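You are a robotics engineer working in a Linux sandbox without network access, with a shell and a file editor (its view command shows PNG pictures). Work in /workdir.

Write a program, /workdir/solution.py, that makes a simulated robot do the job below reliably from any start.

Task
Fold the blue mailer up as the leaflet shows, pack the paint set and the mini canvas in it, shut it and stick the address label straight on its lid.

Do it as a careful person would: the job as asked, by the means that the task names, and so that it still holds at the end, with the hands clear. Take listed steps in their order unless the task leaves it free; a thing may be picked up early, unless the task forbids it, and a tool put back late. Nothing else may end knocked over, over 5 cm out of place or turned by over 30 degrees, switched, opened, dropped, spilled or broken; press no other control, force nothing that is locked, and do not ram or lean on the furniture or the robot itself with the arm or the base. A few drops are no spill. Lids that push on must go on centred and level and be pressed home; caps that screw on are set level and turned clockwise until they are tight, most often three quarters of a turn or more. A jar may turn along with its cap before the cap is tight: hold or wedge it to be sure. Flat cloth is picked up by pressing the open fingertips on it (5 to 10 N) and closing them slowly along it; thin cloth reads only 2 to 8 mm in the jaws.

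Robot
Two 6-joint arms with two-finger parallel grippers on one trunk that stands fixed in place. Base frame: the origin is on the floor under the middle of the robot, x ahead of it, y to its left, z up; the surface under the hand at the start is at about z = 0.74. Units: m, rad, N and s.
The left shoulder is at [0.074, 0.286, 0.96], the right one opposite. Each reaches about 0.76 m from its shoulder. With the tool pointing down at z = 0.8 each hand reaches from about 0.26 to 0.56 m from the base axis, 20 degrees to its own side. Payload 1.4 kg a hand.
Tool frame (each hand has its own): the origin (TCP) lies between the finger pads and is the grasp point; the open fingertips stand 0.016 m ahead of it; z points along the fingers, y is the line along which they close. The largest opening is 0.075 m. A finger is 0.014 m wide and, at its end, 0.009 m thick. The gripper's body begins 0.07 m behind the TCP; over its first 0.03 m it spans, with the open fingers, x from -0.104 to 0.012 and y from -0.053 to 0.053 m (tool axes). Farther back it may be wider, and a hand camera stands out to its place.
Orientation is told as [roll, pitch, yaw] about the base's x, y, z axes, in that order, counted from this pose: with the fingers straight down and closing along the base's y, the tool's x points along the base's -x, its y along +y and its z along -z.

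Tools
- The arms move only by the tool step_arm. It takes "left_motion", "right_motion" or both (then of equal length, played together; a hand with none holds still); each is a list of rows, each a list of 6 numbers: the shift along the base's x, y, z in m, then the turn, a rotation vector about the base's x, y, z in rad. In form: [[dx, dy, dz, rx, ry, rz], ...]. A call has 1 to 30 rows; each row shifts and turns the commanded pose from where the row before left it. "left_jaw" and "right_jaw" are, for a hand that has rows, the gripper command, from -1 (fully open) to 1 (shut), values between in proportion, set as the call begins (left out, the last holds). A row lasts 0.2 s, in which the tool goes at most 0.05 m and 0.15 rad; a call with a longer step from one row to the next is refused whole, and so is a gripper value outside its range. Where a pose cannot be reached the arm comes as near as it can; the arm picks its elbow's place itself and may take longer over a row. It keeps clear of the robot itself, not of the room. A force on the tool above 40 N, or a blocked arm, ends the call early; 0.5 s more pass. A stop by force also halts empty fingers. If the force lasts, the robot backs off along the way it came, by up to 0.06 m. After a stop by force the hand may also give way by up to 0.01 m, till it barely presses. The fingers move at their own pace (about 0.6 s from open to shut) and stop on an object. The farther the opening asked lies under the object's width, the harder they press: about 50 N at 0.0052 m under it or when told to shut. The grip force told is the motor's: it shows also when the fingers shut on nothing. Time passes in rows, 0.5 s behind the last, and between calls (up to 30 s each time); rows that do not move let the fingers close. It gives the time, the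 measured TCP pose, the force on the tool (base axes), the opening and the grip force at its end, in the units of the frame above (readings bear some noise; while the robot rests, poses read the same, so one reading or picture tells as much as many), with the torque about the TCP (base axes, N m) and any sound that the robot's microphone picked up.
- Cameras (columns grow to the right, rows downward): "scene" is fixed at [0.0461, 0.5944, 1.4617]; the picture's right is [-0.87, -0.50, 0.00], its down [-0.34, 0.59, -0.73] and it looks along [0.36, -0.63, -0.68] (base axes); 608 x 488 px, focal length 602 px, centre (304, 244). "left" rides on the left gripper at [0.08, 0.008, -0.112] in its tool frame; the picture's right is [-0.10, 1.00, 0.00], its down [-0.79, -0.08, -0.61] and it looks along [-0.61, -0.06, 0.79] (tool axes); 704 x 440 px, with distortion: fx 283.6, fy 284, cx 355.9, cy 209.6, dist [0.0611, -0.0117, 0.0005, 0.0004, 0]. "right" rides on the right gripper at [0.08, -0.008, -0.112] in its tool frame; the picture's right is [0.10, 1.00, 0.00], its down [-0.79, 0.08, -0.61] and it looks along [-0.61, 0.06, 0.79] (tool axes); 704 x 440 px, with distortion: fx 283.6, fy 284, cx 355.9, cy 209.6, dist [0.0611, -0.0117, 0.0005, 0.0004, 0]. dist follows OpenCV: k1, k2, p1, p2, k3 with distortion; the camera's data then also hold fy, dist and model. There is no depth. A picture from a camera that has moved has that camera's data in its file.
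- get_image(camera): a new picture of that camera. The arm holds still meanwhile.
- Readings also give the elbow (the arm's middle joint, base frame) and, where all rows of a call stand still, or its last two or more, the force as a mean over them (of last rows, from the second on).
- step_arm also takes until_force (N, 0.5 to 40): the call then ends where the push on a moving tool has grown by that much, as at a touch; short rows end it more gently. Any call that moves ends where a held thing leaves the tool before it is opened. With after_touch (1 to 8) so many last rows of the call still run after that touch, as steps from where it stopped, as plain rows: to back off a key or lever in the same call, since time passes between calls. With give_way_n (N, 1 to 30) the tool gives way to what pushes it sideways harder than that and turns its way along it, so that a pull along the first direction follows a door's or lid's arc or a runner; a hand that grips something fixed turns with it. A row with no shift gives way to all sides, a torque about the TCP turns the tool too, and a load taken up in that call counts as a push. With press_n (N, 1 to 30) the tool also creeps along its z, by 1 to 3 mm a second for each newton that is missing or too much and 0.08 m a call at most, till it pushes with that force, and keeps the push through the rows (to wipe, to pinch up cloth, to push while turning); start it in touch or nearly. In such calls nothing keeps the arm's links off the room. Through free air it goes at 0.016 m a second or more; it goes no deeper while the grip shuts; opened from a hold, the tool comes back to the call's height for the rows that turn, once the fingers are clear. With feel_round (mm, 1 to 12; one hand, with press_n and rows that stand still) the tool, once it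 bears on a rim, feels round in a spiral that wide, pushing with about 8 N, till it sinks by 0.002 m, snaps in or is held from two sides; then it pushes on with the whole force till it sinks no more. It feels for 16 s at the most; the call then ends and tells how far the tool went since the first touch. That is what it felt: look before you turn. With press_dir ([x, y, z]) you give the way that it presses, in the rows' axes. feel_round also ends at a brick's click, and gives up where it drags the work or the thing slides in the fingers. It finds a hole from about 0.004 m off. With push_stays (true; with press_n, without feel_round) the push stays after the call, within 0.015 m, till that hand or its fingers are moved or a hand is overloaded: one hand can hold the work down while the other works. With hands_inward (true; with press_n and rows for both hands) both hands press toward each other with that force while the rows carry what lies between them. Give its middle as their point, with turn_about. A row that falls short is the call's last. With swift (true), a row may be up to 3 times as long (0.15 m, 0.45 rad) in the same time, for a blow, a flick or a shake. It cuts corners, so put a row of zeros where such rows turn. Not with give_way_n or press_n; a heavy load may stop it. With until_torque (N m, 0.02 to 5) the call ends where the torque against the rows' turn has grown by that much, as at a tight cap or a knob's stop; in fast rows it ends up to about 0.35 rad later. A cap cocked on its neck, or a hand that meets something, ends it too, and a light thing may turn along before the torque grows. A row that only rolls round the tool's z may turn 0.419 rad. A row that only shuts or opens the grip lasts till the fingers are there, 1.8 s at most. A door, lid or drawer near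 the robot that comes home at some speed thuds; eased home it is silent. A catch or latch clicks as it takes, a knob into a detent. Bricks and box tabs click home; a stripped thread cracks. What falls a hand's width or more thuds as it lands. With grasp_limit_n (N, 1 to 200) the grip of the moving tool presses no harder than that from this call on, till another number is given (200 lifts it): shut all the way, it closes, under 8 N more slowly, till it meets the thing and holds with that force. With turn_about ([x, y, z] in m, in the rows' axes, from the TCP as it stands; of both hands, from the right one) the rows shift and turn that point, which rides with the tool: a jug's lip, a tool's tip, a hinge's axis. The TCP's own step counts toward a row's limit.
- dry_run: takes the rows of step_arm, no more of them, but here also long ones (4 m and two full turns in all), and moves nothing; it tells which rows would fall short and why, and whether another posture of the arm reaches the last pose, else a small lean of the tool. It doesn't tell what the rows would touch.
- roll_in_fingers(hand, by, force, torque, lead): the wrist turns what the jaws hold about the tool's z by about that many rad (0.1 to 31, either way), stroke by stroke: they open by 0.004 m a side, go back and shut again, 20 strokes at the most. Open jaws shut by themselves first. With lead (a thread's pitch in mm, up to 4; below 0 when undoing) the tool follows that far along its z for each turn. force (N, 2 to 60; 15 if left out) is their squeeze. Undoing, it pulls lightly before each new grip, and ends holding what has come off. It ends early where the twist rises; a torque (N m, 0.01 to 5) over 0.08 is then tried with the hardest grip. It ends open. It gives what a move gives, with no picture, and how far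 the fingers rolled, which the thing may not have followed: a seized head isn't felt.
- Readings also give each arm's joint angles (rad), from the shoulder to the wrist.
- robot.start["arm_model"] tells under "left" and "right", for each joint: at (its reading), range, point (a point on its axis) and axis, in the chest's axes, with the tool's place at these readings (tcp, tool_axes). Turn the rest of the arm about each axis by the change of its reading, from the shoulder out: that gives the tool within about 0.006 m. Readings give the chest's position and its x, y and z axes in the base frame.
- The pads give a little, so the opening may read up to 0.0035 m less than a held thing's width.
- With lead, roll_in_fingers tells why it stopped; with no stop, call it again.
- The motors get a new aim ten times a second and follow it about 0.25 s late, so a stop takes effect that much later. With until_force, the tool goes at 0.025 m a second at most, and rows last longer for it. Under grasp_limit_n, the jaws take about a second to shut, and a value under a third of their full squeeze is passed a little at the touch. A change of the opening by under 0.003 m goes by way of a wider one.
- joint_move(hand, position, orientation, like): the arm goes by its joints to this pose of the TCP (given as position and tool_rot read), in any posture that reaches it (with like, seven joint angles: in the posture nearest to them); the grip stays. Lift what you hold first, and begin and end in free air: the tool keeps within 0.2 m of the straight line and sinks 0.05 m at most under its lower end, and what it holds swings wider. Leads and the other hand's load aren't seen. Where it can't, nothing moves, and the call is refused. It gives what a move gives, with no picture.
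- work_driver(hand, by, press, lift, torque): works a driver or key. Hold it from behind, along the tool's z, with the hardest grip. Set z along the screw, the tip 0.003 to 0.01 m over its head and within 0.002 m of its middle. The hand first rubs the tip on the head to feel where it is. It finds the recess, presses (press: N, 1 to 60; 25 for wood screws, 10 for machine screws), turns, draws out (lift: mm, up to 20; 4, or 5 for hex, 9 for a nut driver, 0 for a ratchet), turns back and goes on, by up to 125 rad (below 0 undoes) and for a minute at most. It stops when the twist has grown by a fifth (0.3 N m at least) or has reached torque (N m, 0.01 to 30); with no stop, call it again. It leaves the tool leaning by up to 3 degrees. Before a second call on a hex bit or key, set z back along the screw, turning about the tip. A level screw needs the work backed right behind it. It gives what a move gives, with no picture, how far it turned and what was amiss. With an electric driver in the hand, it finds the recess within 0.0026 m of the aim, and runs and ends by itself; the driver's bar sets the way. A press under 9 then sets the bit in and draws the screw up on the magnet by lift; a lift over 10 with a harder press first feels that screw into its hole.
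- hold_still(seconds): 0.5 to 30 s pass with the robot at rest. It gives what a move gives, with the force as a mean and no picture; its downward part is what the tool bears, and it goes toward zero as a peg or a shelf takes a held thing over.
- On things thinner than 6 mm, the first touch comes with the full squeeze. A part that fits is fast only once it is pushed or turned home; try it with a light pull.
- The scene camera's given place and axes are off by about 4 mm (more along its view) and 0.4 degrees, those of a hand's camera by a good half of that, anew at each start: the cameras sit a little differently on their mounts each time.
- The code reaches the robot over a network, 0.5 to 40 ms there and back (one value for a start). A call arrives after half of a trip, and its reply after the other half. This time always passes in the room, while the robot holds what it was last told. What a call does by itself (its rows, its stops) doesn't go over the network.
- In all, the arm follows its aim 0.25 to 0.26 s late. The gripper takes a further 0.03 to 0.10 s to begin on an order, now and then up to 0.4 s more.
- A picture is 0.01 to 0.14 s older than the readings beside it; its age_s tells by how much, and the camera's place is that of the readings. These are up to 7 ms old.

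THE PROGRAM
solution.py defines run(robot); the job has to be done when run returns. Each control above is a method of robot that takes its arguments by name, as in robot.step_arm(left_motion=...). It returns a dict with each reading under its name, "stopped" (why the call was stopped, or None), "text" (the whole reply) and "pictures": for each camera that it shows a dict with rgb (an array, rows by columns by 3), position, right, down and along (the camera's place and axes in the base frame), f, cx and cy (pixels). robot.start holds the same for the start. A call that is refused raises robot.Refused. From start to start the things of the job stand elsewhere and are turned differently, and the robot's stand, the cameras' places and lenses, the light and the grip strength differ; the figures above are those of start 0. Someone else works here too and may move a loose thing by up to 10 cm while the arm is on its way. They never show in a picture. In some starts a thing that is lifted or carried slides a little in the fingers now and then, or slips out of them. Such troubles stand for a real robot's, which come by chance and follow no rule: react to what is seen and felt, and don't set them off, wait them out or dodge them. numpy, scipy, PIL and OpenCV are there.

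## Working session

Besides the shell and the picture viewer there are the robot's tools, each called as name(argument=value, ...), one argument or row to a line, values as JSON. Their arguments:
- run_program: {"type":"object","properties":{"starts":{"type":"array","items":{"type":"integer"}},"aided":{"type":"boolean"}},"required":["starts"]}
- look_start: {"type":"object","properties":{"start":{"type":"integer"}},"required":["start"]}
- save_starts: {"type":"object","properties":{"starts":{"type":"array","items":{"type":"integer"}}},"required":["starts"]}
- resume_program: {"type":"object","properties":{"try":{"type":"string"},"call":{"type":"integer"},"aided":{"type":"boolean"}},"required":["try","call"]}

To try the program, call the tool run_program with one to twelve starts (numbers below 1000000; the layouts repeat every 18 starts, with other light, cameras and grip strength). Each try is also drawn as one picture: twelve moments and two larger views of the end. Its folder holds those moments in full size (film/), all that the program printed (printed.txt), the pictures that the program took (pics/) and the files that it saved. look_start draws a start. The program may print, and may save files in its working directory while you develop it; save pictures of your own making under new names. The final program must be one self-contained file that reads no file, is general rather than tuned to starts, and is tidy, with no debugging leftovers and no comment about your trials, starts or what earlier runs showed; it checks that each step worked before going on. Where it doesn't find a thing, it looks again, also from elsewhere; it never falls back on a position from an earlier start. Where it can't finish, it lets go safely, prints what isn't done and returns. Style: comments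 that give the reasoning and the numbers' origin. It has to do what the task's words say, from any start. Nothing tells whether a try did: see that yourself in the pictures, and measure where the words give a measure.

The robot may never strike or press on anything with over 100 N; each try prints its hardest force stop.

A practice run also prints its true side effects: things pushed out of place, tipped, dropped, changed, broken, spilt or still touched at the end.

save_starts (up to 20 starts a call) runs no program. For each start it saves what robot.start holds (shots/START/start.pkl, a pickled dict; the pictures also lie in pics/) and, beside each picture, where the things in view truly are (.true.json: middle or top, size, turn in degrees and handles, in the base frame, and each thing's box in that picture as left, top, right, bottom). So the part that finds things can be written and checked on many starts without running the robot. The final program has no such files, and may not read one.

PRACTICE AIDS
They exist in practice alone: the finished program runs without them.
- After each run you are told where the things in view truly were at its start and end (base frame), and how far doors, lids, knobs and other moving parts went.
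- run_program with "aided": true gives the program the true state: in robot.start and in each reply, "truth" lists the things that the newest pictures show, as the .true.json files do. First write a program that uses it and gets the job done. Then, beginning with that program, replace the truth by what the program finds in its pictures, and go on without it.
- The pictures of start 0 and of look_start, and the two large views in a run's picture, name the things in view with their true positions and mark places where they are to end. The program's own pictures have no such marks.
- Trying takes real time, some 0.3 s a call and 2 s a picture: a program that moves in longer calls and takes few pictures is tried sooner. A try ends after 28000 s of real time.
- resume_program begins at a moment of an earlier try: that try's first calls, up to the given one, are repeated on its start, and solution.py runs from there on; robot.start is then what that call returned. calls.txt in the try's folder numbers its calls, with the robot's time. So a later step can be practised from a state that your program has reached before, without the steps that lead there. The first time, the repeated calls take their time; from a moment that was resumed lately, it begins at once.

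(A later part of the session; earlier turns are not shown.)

View /workdir/pics/z.png

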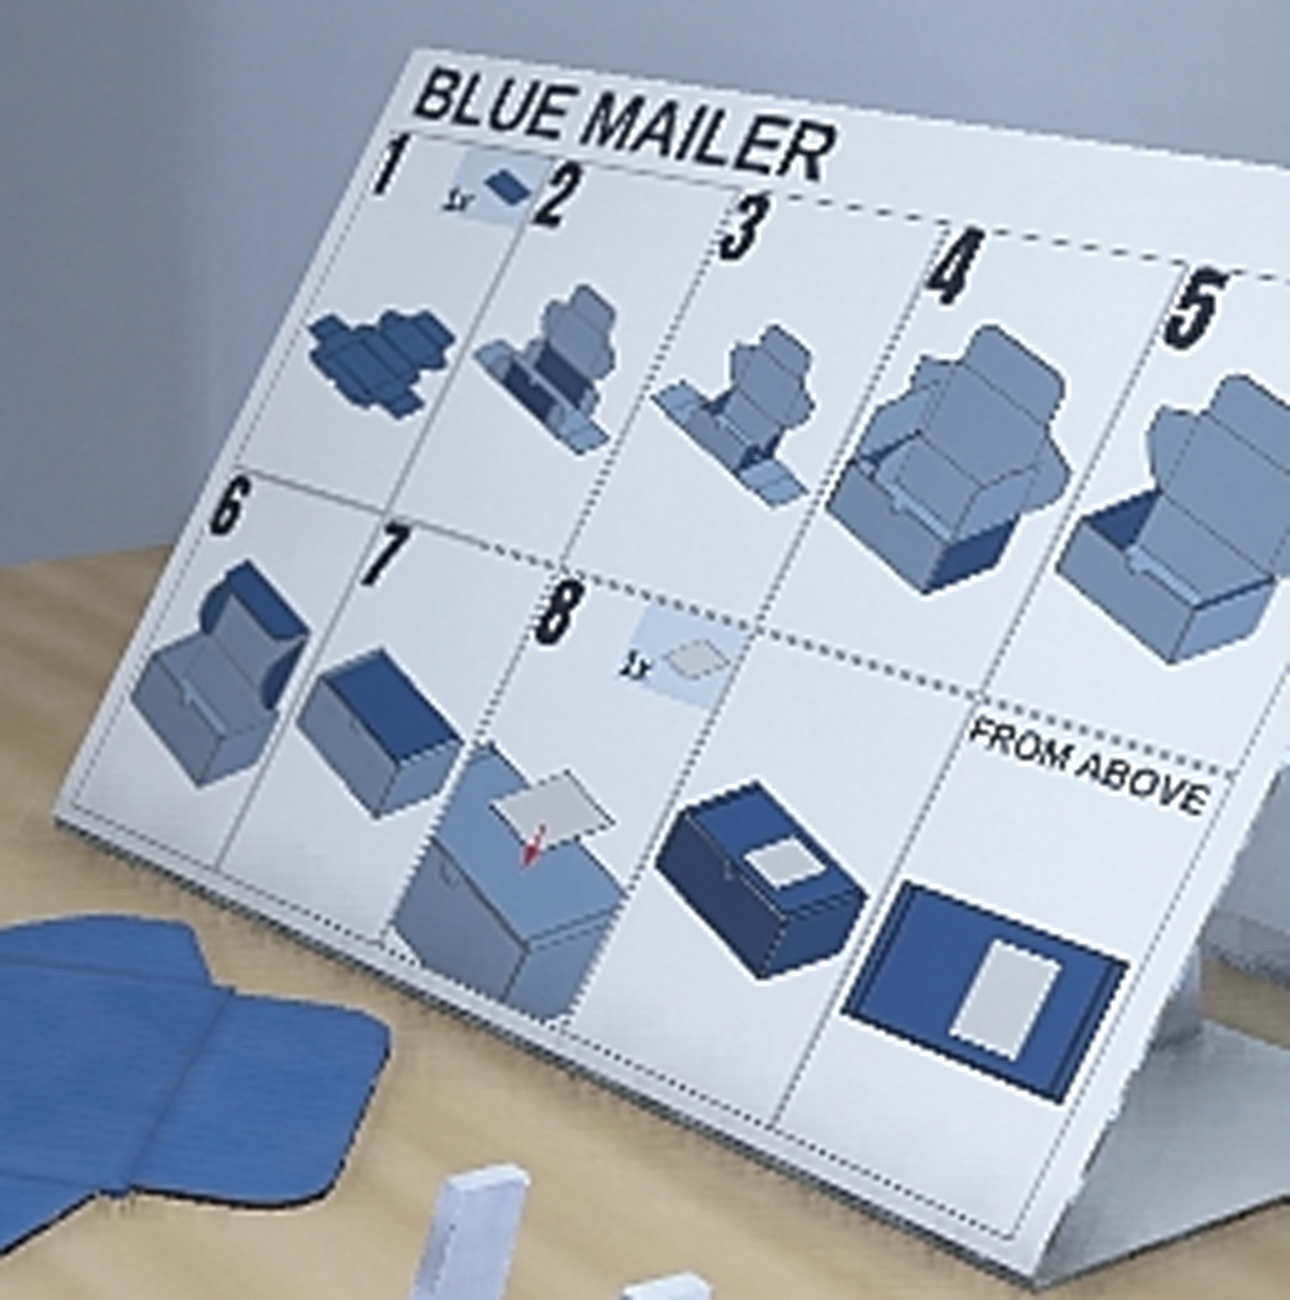

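View /workdir/pics/z2.png

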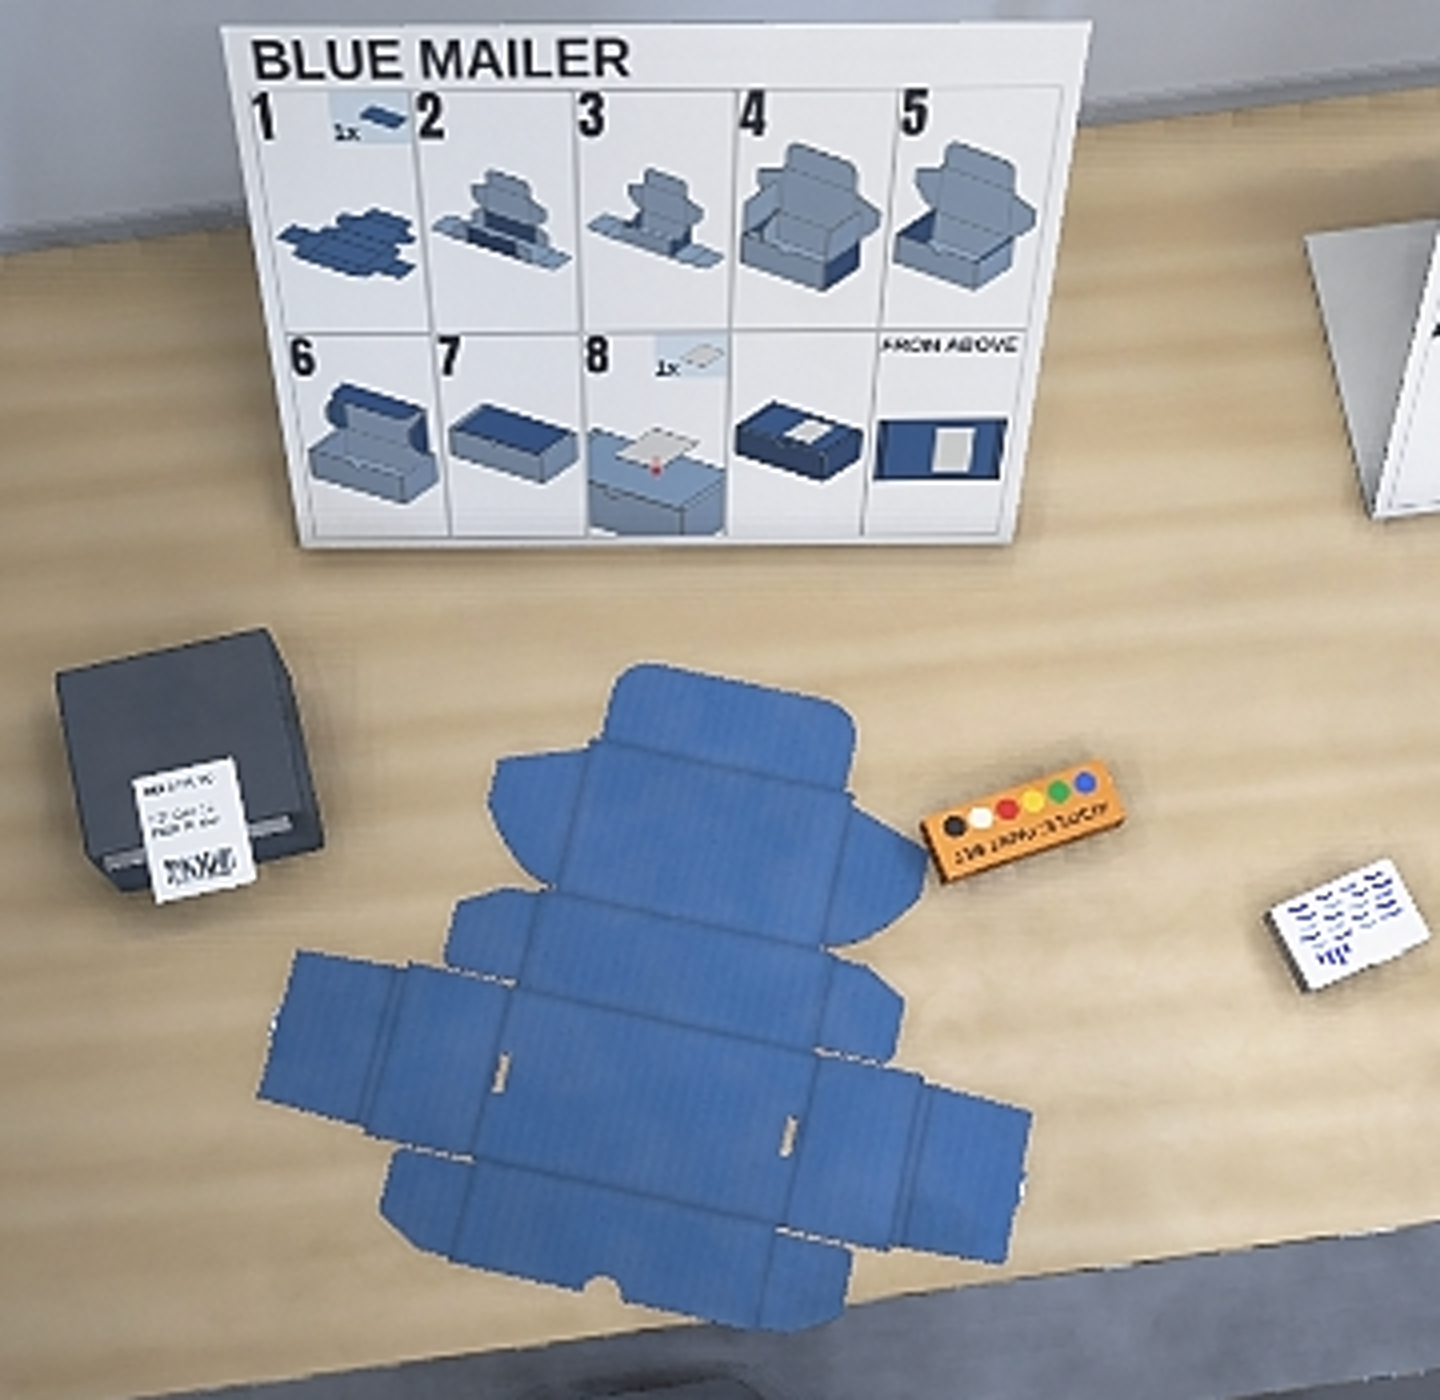

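```bash
cd /workdir; cat > geo0.py <<'E'
import json,numpy as np
acc={}
def truth(i):
    T={}
    for c in ['scene','left','right']:
        for t in json.load(open(f'shots/{i}/pics/000_{c}.true.json'))['things']: T[t['name']]=t
    return T
def pose(T):
    m=T['blue mailer']; a=np.radians(m['yaw']); c=np.array(m['centre'])
    u=np.array([np.cos(a),np.sin(a),0]); v=np.array([-np.sin(a),np.cos(a),0])
    s=0
    for n,t in T.items():
        if 'pivot' in t and n.startswith('blue'):
            d=np.array(t['centre'])-c
            if 'left' in n: s-=np.sign(d@u)
            if 'right' in n: s+=np.sign(d@u)
    if s<0: a+=np.pi
    return c,(a+np.pi)%(2*np.pi)-np.pi
if __name__=='__main__':
  for i in range(18):
    T=truth(i); c,a=pose(T)
    print(i,c,round(np.degrees(a)), 'rel to nominal',round((np.degrees(a)+90+180)%360-180))
    R=np.array([[np.cos(a),-np.sin(a),0],[np.sin(a),np.cos(a),0],[0,0,1]])
    for n,t in T.items():
        if n.startswith('blue mailer ') and 'pivot' in t:
            acc.setdefault(n,[]).append(np.r_[(np.array(t['centre'])-c)@R,(np.array(t['pivot'])-c)@R,np.array(t['axis'])@R,(np.array(t['handles'][0])-c)@R if 'handles' in t else [0,0,0],t['now'],t['shut_open']])
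  np.set_printoptions(precision=1,suppress=True,linewidth=200)
  for n,v in sorted(acc.items()):
    v=np.array(v); m=v.mean(0)
    print(f'{n[12:]:18s}',len(v),'c',m[:3]*1000,'piv',m[3:6]*1000,'ax',m[6:9],'h',m[9:12]*1000,'sd',v[:,:2].std(0)*1000)
E
python3 geo0.py
```

```text
0 [ 0.345 -0.013  0.742] -101 rel to nominal -11
1 [ 0.409 -0.075  0.742] -122 rel to nominal -32
2 [ 0.362 -0.122  0.742] -110 rel to nominal -20
3 [ 0.438 -0.005  0.742] 53 rel to nominal 143
4 [ 0.295 -0.082  0.741] -79 rel to nominal 11
5 [0.421 0.09  0.741] -123 rel to nominal -33
6 [ 0.296 -0.065  0.741] -103 rel to nominal -13
7 [ 0.362 -0.031  0.741] -110 rel to nominal -20
8 [0.346 0.087 0.741] -81 rel to nominal 9
9 [ 0.514 -0.089  0.742] 33 rel to nominal 123
10 [ 0.41  -0.138  0.742] -11 rel to nominal 79
11 [ 0.225 -0.173  0.741] -91 rel to nominal -1
12 [ 0.473 -0.049  0.742] 106 rel to nominal -164
13 [0.44  0.053 0.742] -135 rel to nominal -45
14 [ 0.22  -0.174  0.741] -87 rel to nominal 3
15 [0.393 0.045 0.742] 68 rel to nominal 158
16 [0.376 0.03  0.742] -41 rel to nominal 49
17 [ 0.281 -0.039  0.741] -74 rel to nominal 16
back wall          15 c [ 0.1 78.7  0. ] piv [ 0.2 48.9  0. ] ax [1. 0. 0.] h [0. 0. 0.] sd [0.7 0.4]
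front wall         11 c [ -0.1 -78.4  -0.1] piv [  0.1 -49.1   0. ] ax [-1.  0.  0.] h [0. 0. 0.] sd [0.5 0.4]
left back ear      11 c [-106.3   76.8   -0.1] piv [-84.8  79.2  -0.1] ax [-0.  1.  0.] h [-121.9   73.    -0.1] sd [0.5 0.7]
left front ear     14 c [-106.2  -77.1    0. ] piv [-85.  -79.3   0. ] ax [0. 1. 0.] h [-122.   -73.4    0. ] sd [0.7 0.6]
left inner wall    14 c [-182.8   -0.1    0. ] piv [-154.1   -0.1    0. ] ax [-0.  1.  0.] h [-204.2    0.    -0.1] sd [0.5 0.9]
left lid wing      7 c [-98.  155.2   0. ] piv [-76.6 154.    0. ] ax [-0.  1.  0.] h [-118.6  164.9    0. ] sd [0.8 0.5]
left outer wall    16 c [-117.9   -0.1    0. ] piv [-88.2  -0.    0. ] ax [-0.  1.  0.] h [0. 0. 0.] sd [0.5 0.6]
left wall top      15 c [-150.7   -0.1    0. ] piv [-147.2   -0.1    0. ] ax [0. 1. 0.] h [0. 0. 0.] sd [0.3 0.8]
lid                9 c [  0.  155.4   0. ] piv [  0.1 108.    0. ] ax [1. 0. 0.] h [0. 0. 0.] sd [0.6 0.4]
right back ear     12 c [106.3  77.   -0.2] piv [85.  79.1 -0.2] ax [ 0. -1.  0.] h [122.2  73.2  -0.2] sd [0.6 0.6]
right front ear    9 c [106.3 -77.2  -0.1] piv [ 85.  -79.2  -0.1] ax [ 0. -1.  0.] h [122.1 -73.2  -0.1] sd [0.5 0.6]
right inner wall   11 c [182.9  -0.2   0. ] piv [154.1  -0.2   0. ] ax [ 0. -1.  0.] h [204.2  -0.1  -0.1] sd [0.5 0.9]
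right lid wing     8 c [ 98.5 155.6  -0.1] piv [ 77.2 153.9  -0.1] ax [ 0. -1.  0.] h [119.  164.9  -0.1] sd [1.  0.4]
right outer wall   12 c [118.2   0.1  -0.1] piv [88.6 -0.1 -0.1] ax [ 0. -1.  0.] h [0. 0. 0.] sd [0.4 0.7]
right wall top     11 c [150.9  -0.1   0. ] piv [147.5   0.    0. ] ax [ 0. -1.  0.] h [0. 0. 0.] sd [0.4 0.8]
tuck flap          5 c [ -0.3 228.5  -0.2] piv [ -0.1 202.9  -0.2] ax [1. 0. 0.] h [ -0.3 246.7  -1. ] sd [0.7 0.4]
```

```bash
cd /workdir; cat > util.py <<'E'
import numpy as np,cv2,pickle,json
def project(cam,P):
    P=np.asarray(P,float); d=P-np.asarray(cam['position'])
    x=d@np.asarray(cam['right']); y=d@np.asarray(cam['down']); z=d@np.asarray(cam['along'])
    x=x/z;y=y/z
    if 'dist' in cam:
        k1,k2,p1,p2,k3=cam['dist']; r2=x*x+y*y; f=1+k1*r2+k2*r2**2+k3*r2**3
        x,y=x*f+2*p1*x*y+p2*(r2+2*x*x), y*f+p1*(r2+2*y*y)+2*p2*x*y
    return np.stack([cam['f']*x+cam['cx'],cam.get('fy',cam['f'])*y+cam['cy']],-1)
def rect(cam,c,a,z,ur,vr,s):
    u=np.arange(ur[0],ur[1],s); v=np.arange(vr[1],vr[0],-s)
    U,V=np.meshgrid(u,v)
    P=np.stack([c[0]+U*np.cos(a)-V*np.sin(a),c[1]+U*np.sin(a)+V*np.cos(a),0*U+z],-1)
    m=project(cam,P).astype(np.float32)
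    return cv2.remap(cam['rgb'],m[...,0]-0.5,m[...,1]-0.5,cv2.INTER_CUBIC)
def start(i): return pickle.load(open(f'shots/{i}/start.pkl','rb'))
E
python3 - <<'E'
from util import *; from geo0 import *
i=7
c,a=pose(truth(i)); d=start(i)
im=rect(d['pictures']['scene'],c,a,0.743,(-.23,.23),(-.13,.28),0.0003).copy()
for k in range(-22,23,2):
    x=int((k/100+.23)/.0003); cv2.line(im,(x,0),(x,12),(255,0,0),1); cv2.putText(im,str(k*10),(x-15,28),0,.45,(255,0,0),1)
for k in range(-12,28,2):
    y=int((.28-k/100)/.0003); cv2.line(im,(0,y),(12,y),(255,0,0),1); cv2.putText(im,str(k*10),(14,y+4),0,.45,(255,0,0),1)
cv2.imwrite('pics/z.png',im[...,::-1])
E
```

```text
(no output)
```

View /workdir/pics/z.png

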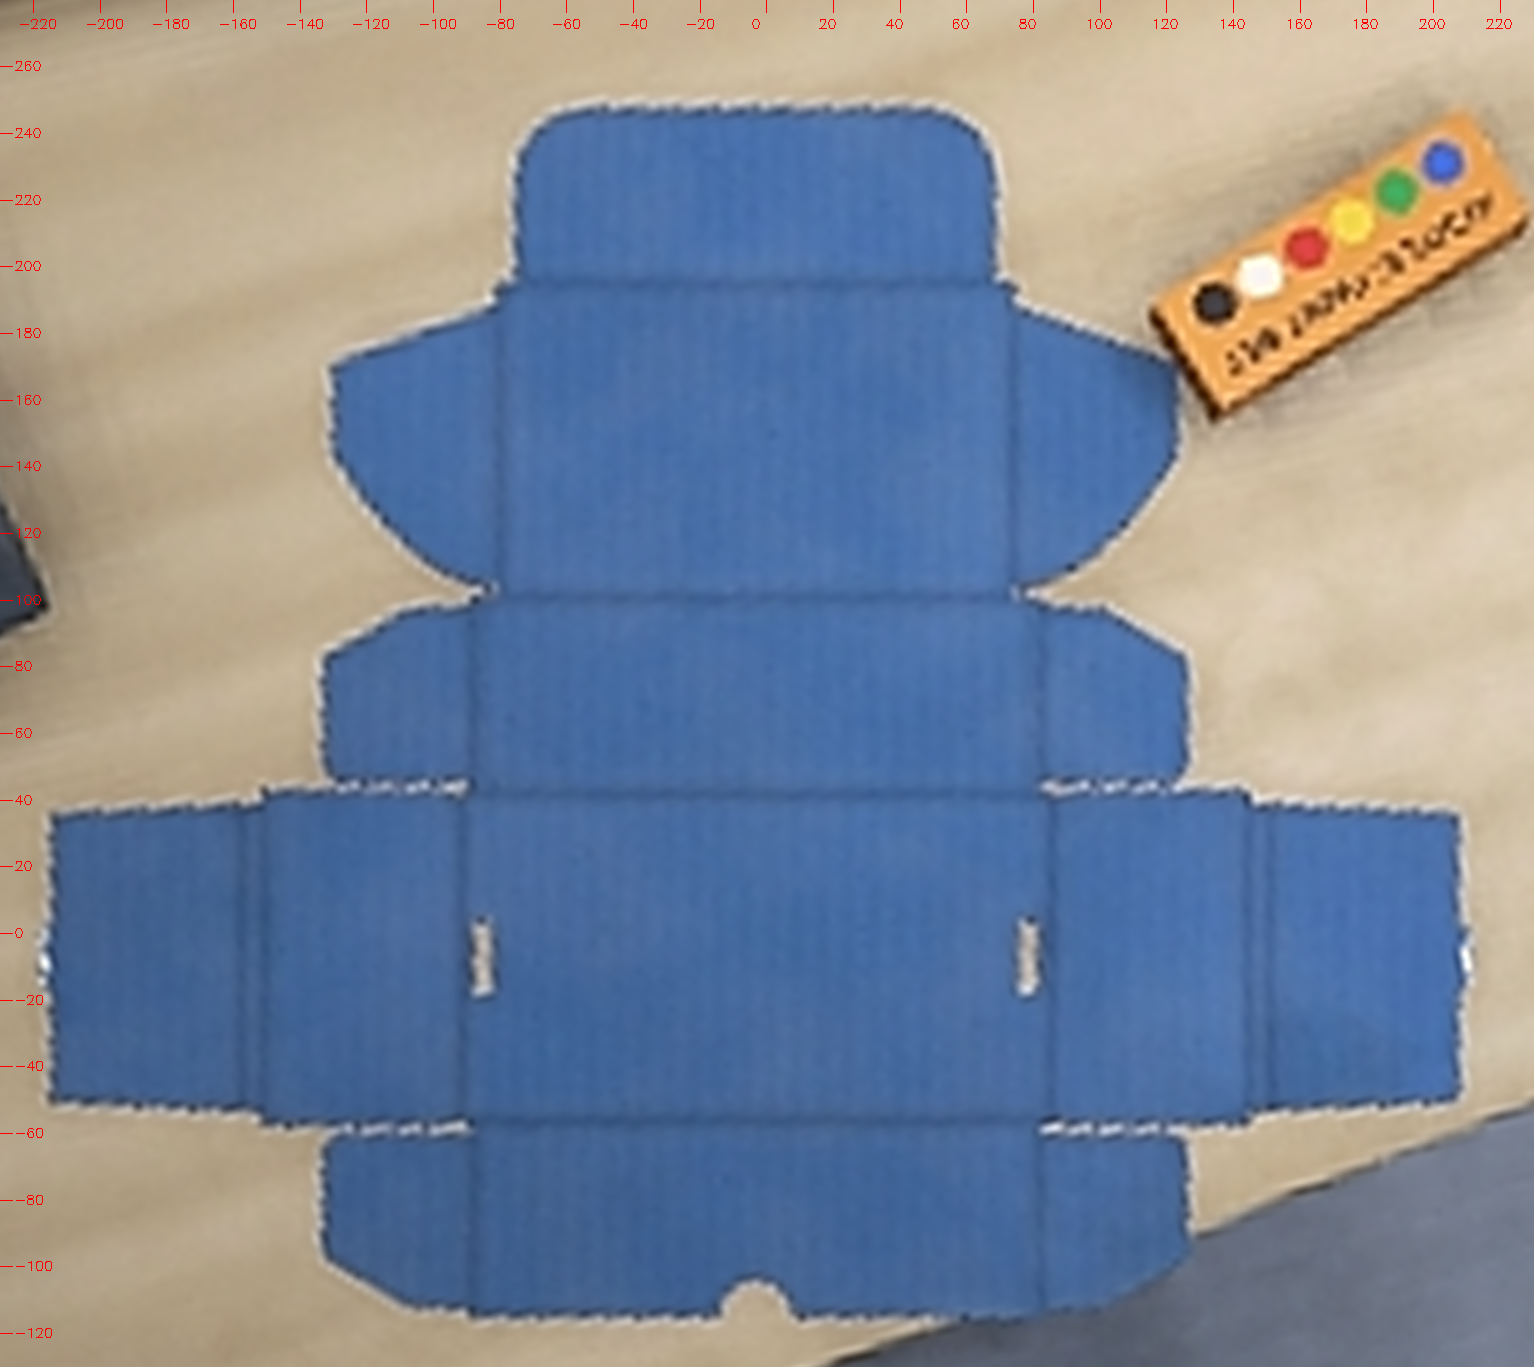

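```bash
cd /workdir; cat > solution.py <<'E'
import os,sys,time,numpy as np,pickle
def run(robot):
    print(os.getcwd(), os.listdir('.'))
    try:
        import util; print('util ok')
    except Exception as e: print('no util',e)
    print([m for m in dir(robot) if not m.startswith('_')])
    print(robot.start.keys())
    t=time.time()
    r=robot.step_arm(left_motion=[[0.01,0.02,0,0,0,-0.15]]*10, right_motion=[[0.01,-0.0,0,0,0,0.15]]*10,left_jaw=1,right_jaw=-1)
    print(time.time()-t, r.keys(), r['pictures'].keys() if 'pictures' in r else None); print(r['text'])
    t=time.time()
    r=robot.get_image(camera='left')
    print(time.time()-t, r.keys(), r['pictures'].keys()); print(r['text'])
    t=time.time()
    r=robot.hold_still(seconds=0.5)
    print(time.time()-t, r.keys()); print(r['text'])
    r=robot.dry_run(left_motion=[[0.5,0,0,0,0,0]])
    print(r)
    r=robot.get_image(camera='right')
    r=robot.get_image(camera='scene')
    print([t['name'] for t in r['truth']['things']] if isinstance(r['truth'],dict) else r['truth'])
E
```

```text
(no output)
```

run_program(
  starts=[0],
  aided=true,
)

```text
start 0: the program ran to its end; ended at 4 s after 6 calls; force stops 0; side effects: none; picture: runs/002_start0/film.png
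truly, at the start (base frame, m): blue mailer middle [0.345, -0.013, 0.742], turned -101.0 degrees; paint set middle [0.382, -0.266, 0.751], turned 119.0 degrees; blue mailer inside top [0.349, -0.014, 0.743], turned -101.0 degrees; mini canvas middle [0.498, -0.33, 0.748], turned 44.0 degrees; address label middle [0.452, 0.339, 0.815], turned -77.0 degrees; blue mailer left front ear middle [0.289, 0.106, 0.742], turned to -0.0 degrees (shut 90.0, open 0.0); blue mailer front wall middle [0.268, 0.002, 0.742], turned to -0.0 degrees (shut 90.0, open 0.0); blue mailer right wall top middle [0.316, -0.161, 0.742], turned to -0.0 degrees (shut 90.0, open 0.0); blue mailer right inner wall middle [0.31, -0.192, 0.742], turned to -0.0 degrees (shut 90.0, open 0.0); blue mailer left outer wall middle [0.367, 0.103, 0.742], turned to -0.0 degrees (shut 90.0, open 0.0); blue mailer right outer wall middle [0.322, -0.129, 0.742], turned to 0.0 degrees (shut 90.0, open 0.0); blue mailer right front ear middle [0.249, -0.102, 0.742], turned to -0.0 degrees (shut 90.0, open 0.0); blue mailer left wall top middle [0.374, 0.135, 0.742], turned to -0.0 degrees (shut 90.0, open 0.0); blue mailer right back ear middle [0.4, -0.132, 0.741], turned to 0.0 degrees (shut 90.0, open 0.0); blue mailer left inner wall middle [0.38, 0.167, 0.742], turned to -0.0 degrees (shut 90.0, open 0.0); blue mailer left back ear middle [0.441, 0.077, 0.741], turned to 0.0 degrees (shut 90.0, open 0.0)
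truly, at the end (base frame, m): blue mailer middle [0.345, -0.013, 0.742], turned -101.0 degrees; paint set middle [0.382, -0.266, 0.751], turned 119.0 degrees; blue mailer inside top [0.349, -0.014, 0.743], turned -101.0 degrees; mini canvas middle [0.498, -0.33, 0.748], turned 44.0 degrees; address label middle [0.452, 0.339, 0.815], turned -77.0 degrees; blue mailer left inner wall middle [0.38, 0.167, 0.742], turned to -0.0 degrees (shut 90.0, open 0.0); blue mailer right back ear middle [0.4, -0.132, 0.741], turned to 0.0 degrees (shut 90.0, open 0.0); label feeder middle [0.499, 0.35, 0.777], turned -77.0 degrees; blue mailer left wall top middle [0.374, 0.135, 0.742], turned to -0.0 degrees (shut 90.0, open 0.0); blue mailer right wall top middle [0.316, -0.161, 0.742], turned to -0.0 degrees (shut 90.0, open 0.0); blue mailer right outer wall middle [0.322, -0.129, 0.742], turned to 0.0 degrees (shut 90.0, open 0.0); blue mailer right inner wall middle [0.31, -0.192, 0.742], turned to -0.0 degrees (shut 90.0, open 0.0); blue mailer right lid wing middle [0.479, -0.139, 0.741], turned to 0.0 degrees (shut 90.0, open 0.0); blue mailer left outer wall middle [0.367, 0.103, 0.742], turned to -0.0 degrees (shut 90.0, open 0.0); blue mailer left front ear middle [0.289, 0.106, 0.742], turned to -0.0 degrees (shut 90.0, open 0.0); blue mailer back wall middle [0.422, -0.028, 0.741], turned to 0.0 degrees (shut 90.0, open 0.0)
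truly, parts that move: blue mailer left front ear turns from 90 (shut) to 0 (open) degrees: -0 at the start, -0 to -0 on the way, -0 at the end; blue mailer front wall turns from 90 (shut) to 0 (open) degrees: -0 at the start, -0 to -0 on the way, -0 at the end; blue mailer right wall top turns from 90 (shut) to 0 (open) degrees: -0 at the start, -0 to -0 on the way, -0 at the end; blue mailer right inner wall turns from 90 (shut) to 0 (open) degrees: -0 at the start, -0 to -0 on the way, -0 at the end; blue mailer left outer wall turns from 90 (shut) to 0 (open) degrees: -0 at the start, -0 to -0 on the way, -0 at the end; blue mailer right outer wall turns from 90 (shut) to 0 (open) degrees: 0 at the start, 0 to 0 on the way, 0 at the end; blue mailer right front ear turns from 90 (shut) to 0 (open) degrees: -0 at the start, -0 to -0 on the way, -0 at the end; blue mailer left wall top turns from 90 (shut) to 0 (open) degrees: -0 at the start, -0 to -0 on the way, -0 at the end
i canvas', 'centre': [0.498, -0.33, 0.748], 'size': [0.076, 0.051, 0.017], 'yaw': 44.0, 'tilt': 0, 'foot_top_z': [0.74, 0.757]}, {'name': 'address label', 'centre': [0.452, 0.339, 0.815], 'size': [0.054, 0.07, 0.0], 'yaw': -77.0, 'tilt': 0, 'foot_top_z': [0.815, 0.816]}, {'name': 'blue mailer left inner wall', 'centre': [0.38, 0.167, 0.742], 'handles': [[0.384, 0.188, 0.742]], 'moves': 'turns', 'axis': [0.98, -0.19, 0.0], 'pivot': [0.374, 0.138, 0.742], 'now': -0.0, 'shut_open': [90.0, 0.0]}, {'name': 'blue mailer right back ear', 'centre': [0.4, -0.132, 0.741], 'handles': [[0.393, -0.147, 0.741]], 'moves': 'turns', 'axis': [-0.98, 0.19, 0.0], 'pivot': [0.406, -0.111, 0.741], 'now': 0.0, 'shut_open': [90.0, 0.0]}, {'name': 'label feeder', 'centre': [0.499, 0.35, 0.777], 'size': [0.12, 0.118, 0.075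], 'yaw': -77.0, 'tilt': 0, 'foot_top_z': [0.74, 0.815]}, {'name': 'blue mailer left wall top', 'centre': [0.374, 0.135, 0.742], 'moves': 'turns', 'axis': [0.98, -0.19, 0.0], 'pivot': [0.373, 0.132, 0.742], 'now': -0.0, 'shut_open': [90.0, 0.0]}, {'name': 'blue mailer right wall top', 'centre': [0.316, -0.161, 0.742], 'moves': 'turns', 'axis': [-0.98, 0.19, 0.0], 'pivot': [0.317, -0.157, 0.742], 'now': -0.0, 'shut_open': [90.0, 0.0]}, {'name': 'blue mailer right outer wall', 'centre': [0.322, -0.129, 0.742], 'moves': 'turns', 'axis': [-0.98, 0.19, 0.0], 'pivot': [0.328, -0.1, 0.742], 'now': 0.0, 'shut_open': [90.0, 0.0]}, {'name': 'blue mailer right inner wall', 'centre': [0.31, -0.192, 0.742], 'handles': [[0.306, -0.213, 0.741]], 'moves': 'turns', 'axis': [-0.98, 0.19, 0.0], 'pivot': [0.315, -0.164, 0.742], 'now': -0.0, 'shut_open': [90.0, 0.0]}, {'name': 'blue mailer right lid wing', 'centre': [0.479, -0.139, 0.741], 'handles': [[0.484, -0.161, 0.741]], 'moves': 'turns', 'axis': [-0.98, 0.19, 0.0], 'pivot': [0.481, -0.118, 0.741], 'now': 0.0, 'shut_open': [90.0, 0.0]}, {'name': 'blue mailer left outer wall', 'centre': [0.367, 0.103, 0.742], 'moves': 'turns', 'axis': [0.98, -0.19, 0.0], 'pivot': [0.362, 0.074, 0.742], 'now': -0.0, 'shut_open': [90.0, 0.0]}, {'name': 'blue mailer left front ear', 'centre': [0.289, 0.106, 0.742], 'handles': [[0.296, 0.121, 0.742]], 'moves': 'turns', 'axis': [0.98, -0.19, 0.0], 'pivot': [0.283, 0.086, 0.742], 'now': -0.0, 'shut_open': [90.0, 0.0]}, {'name': 'blue mailer back wall', 'centre': [0.422, -0.028, 0.741], 'moves': 'turns', 'axis': [-0.19, -0.98, 0.0], 'pivot': [0.393, -0.022, 0.741], 'now': 0.0, 'shut_open': [90.0, 0.0]}]
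```

```bash
cd /workdir; ls -R runs/002_start0 | head -40; cut -c1-400 runs/002_start0/printed.txt; cat runs/002_start0/calls.txt
```

```text
runs/002_start0:
calls.txt
film
film.png
pics
printed.txt
solution.py

runs/002_start0/film:
00_0s.png
01_0s.png
02_0s.png
03_4s.png
04_4s.png
05_4s.png
06_4s.png
07_4s.png
08_4s.png
09_4s.png
10_4s.png
11_4s.png

runs/002_start0/pics:
000_left.json
000_left.png
000_right.json
000_right.png
000_scene.json
000_scene.png
002_left.json
002_left.png
005_right.json
005_right.png
006_scene.json
006_scene.png
/workdir/runs/002_start0 ['.link', 'solution.py', 'printed.txt', 'pics']
no util No module named 'util'
['Refused', 'start']
dict_keys(['stopped', 'text', 't', 'left_position', 'left_tool_rot', 'left_ft_force', 'left_wrist_torque', 'left_opening', 'left_gripper_force', 'left_joint angles', 'left_elbow', 'right_position', 'right_tool_rot', 'right_ft_force', 'right_wrist_torque', 'right_opening', 'right_gripper_force', 'right_joint angles', 'right_elbow', 'chest position', 'chest axes', 'truth', 'pictures', 'arm_model'])
1.4192030429840088 dict_keys(['stopped', 'text', 't', 'left_position', 'left_tool_rot', 'left_ft_force', 'left_wrist_torque', 'left_opening', 'left_gripper_force', 'left_joint angles', 'left_elbow', 'right_position', 'right_tool_rot', 'right_ft_force', 'right_wrist_torque', 'right_opening', 'right_gripper_force', 'right_joint angles', 'right_elbow', "left joints allow a turn about the tool's z of"
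t: 2.6
left_position: [0.3701, 0.2455, 0.9875]
left_tool_rot: [-0.004, 0.0, -1.497]
left_ft_force: [3.6, -1.2, 2.1]
left_wrist_torque: [0.01, 0.0, 0.08]
left_opening: 0.0001
left_gripper_force: 37.2
left_joint angles: [0.304, 0.218, 0.0, 1.553, 1.375, 1.569, -1.194]
left_elbow: [0.1344, 0.2773, 1.2164]
right_position: [0.391, -0.1628, 1.0038]
right_tool_rot: [0.009, -0.002, 1.498]
right_ft_force: [-6.5, -4.0, -3.6]
right_wrist_torque: [0.08, 0.0, -0.04]
right_opening: 0.0752
right_gripper_force: 0.0
right_joint angles: [0.494, 0.445, 0.0, 1.183, 1.52, 1.564, -1.004]
right_elbow: [0.1814, -0.2354, 1.1958]
left joints allow a turn about the tool's z of: [0.698, -3.491]
right joints allow a turn about the tool's z of: [0.349, -1.047]
chest position: [0.0001, 0.0001, 0.9601]
chest axes: [[1.0, 0.0, 0.0], [0.0, 1.0, 0.0], [0.0, 0.0, 1.0]]
1.2636897563934326 dict_keys(['stopped', 'text', 'taken', 'truth', 'pictures']) dict_keys(['left'])
taken
0.5587735176086426 dict_keys(['stopped', 'text', 't', 'left_position', 'left_tool_rot', 'left_ft_force', 'left_mean force', 'left_wrist_torque', 'left_opening', 'left_gripper_force', 'left_joint angles', 'left_elbow', 'right_position', 'right_tool_rot', 'right_ft_force', 'right_mean force', 'right_wrist_torque', 'right_opening', 'right_gripper_force', 'right_joint angles', 'right_elbow', 'chest po
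t: 3.7
left_position: [0.3699, 0.2456, 0.9872]
left_tool_rot: [-0.005, 0.0, -1.501]
left_ft_force: [3.4, -0.1, 1.7]
left_mean force: [3.44, -1.01, 1.18]
left_wrist_torque: [-0.02, -0.03, 0.04]
left_opening: 0.0001
left_gripper_force: 37.1
left_joint angles: [0.304, 0.218, 0.0, 1.553, 1.375, 1.569, -1.197]
left_elbow: [0.1344, 0.2773, 1.2164]
right_position: [0.3911, -0.1626, 1.0039]
right_tool_rot: [0.007, -0.002, 1.498]
right_ft_force: [-5.6, -3.1, -2.3]
right_mean force: [-4.65, -2.93, -2.38]
right_wrist_torque: [0.0, -0.02, -0.03]
right_opening: 0.0752
right_gripper_force: 0.0
right_joint angles: [0.494, 0.445, 0.0, 1.183, 1.518, 1.564, -1.004]
right_elbow: [0.1814, -0.2354, 1.1958]
chest position: [0.0001, 0.0001, 0.9601]
chest axes: [[1.0, 0.0, 0.0], [0.0, 1.0, 0.0], [0.0, 0.0, 1.0]]
{'stopped': None, 'text': 'left hand would fall short: row 1 (row 1: joint 4 at its end (1 is at the shoulder); short by 0.407 m and 0.0 rad; no clear posture reaches the last pose from here)', 'left hand would fall short': 'row 1 (row 1: joint 4 at its end (1 is at the shoulder); short by 0.407 m and 0.0 rad; no clear posture reaches the last pose from here)', 'truth': [{'name': 'blue mailer', 'c
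[{'name': 'blue mailer', 'centre': [0.345, -0.013, 0.742], 'size': [0.176, 0.098, 0.003], 'yaw': -101.0, 'tilt': 0, 'foot_top_z': [0.74, 0.743]}, {'name': 'paint set', 'centre': [0.382, -0.266, 0.751], 'size': [0.11, 0.038, 0.018], 'yaw': 119.0, 'tilt': 2, 'foot_top_z': [0.74, 0.761]}, {'name': 'blue mailer inside', 'top': [0.349, -0.014, 0.743], 'size': [0.132, 0.071], 'yaw': -101.0}, {'name': 'm
1 2.6 s step_arm
2 2.6 s get_image
3 3.7 s hold_still
4 3.7 s dry_run
5 3.7 s get_image
6 3.8 s get_image
```

View /workdir/runs/002_start0/film.png

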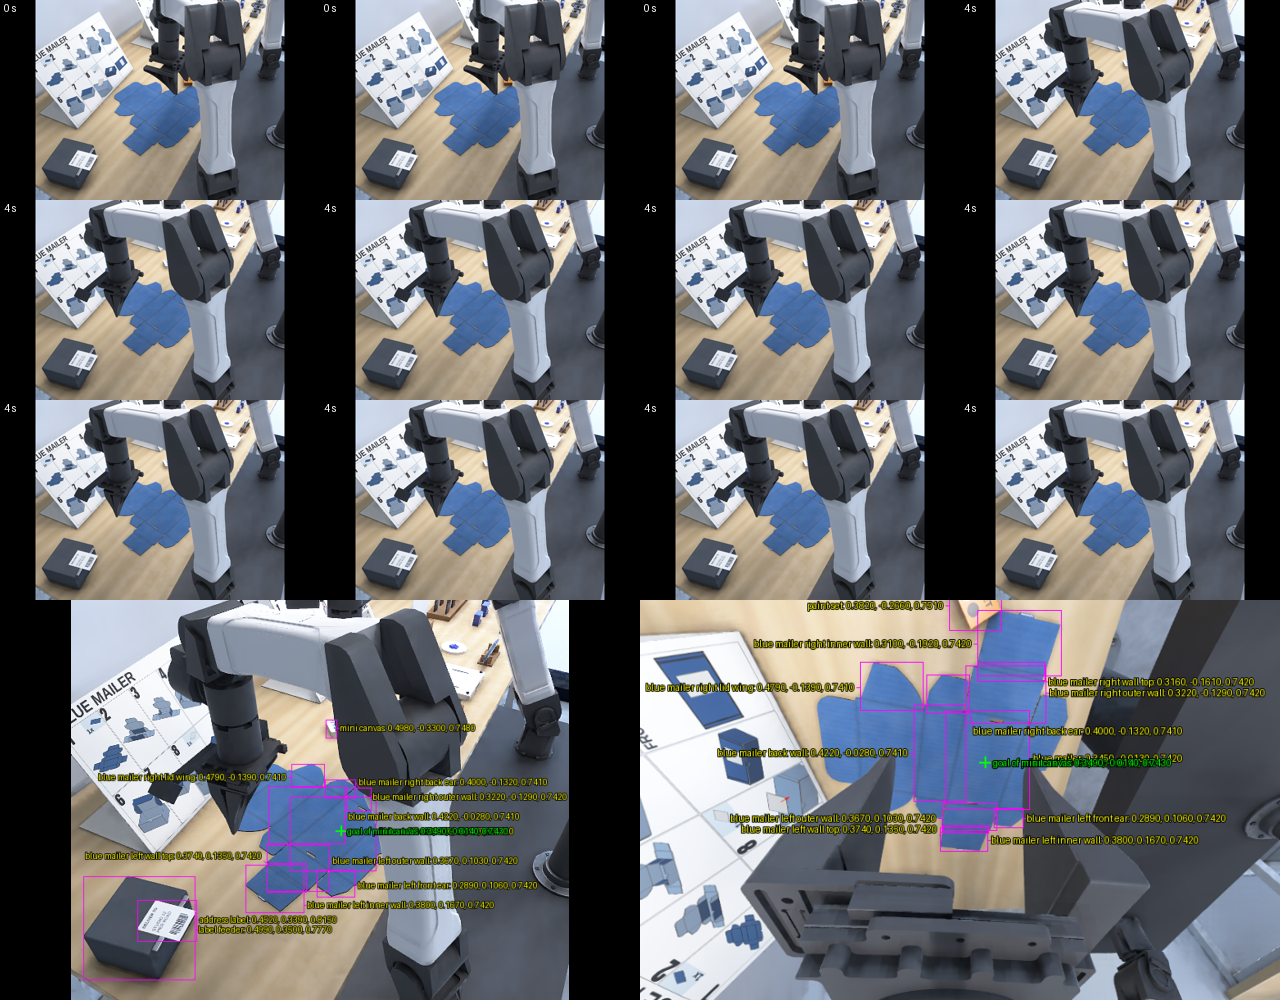

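```bash
cd /workdir; python3 -c "
import cv2,numpy as np
a=cv2.imread('runs/002_start0/pics/002_left.png');b=cv2.imread('runs/002_start0/pics/005_right.png')
print(cv2.imread('runs/002_start0/film/05_4s.png').shape)
cv2.imwrite('pics/z.png',cv2.resize(np.vstack([a,b]),None,fx=1.7,fy=1.7,interpolation=cv2.INTER_CUBIC))"
```

```text
(400, 640, 3)
```

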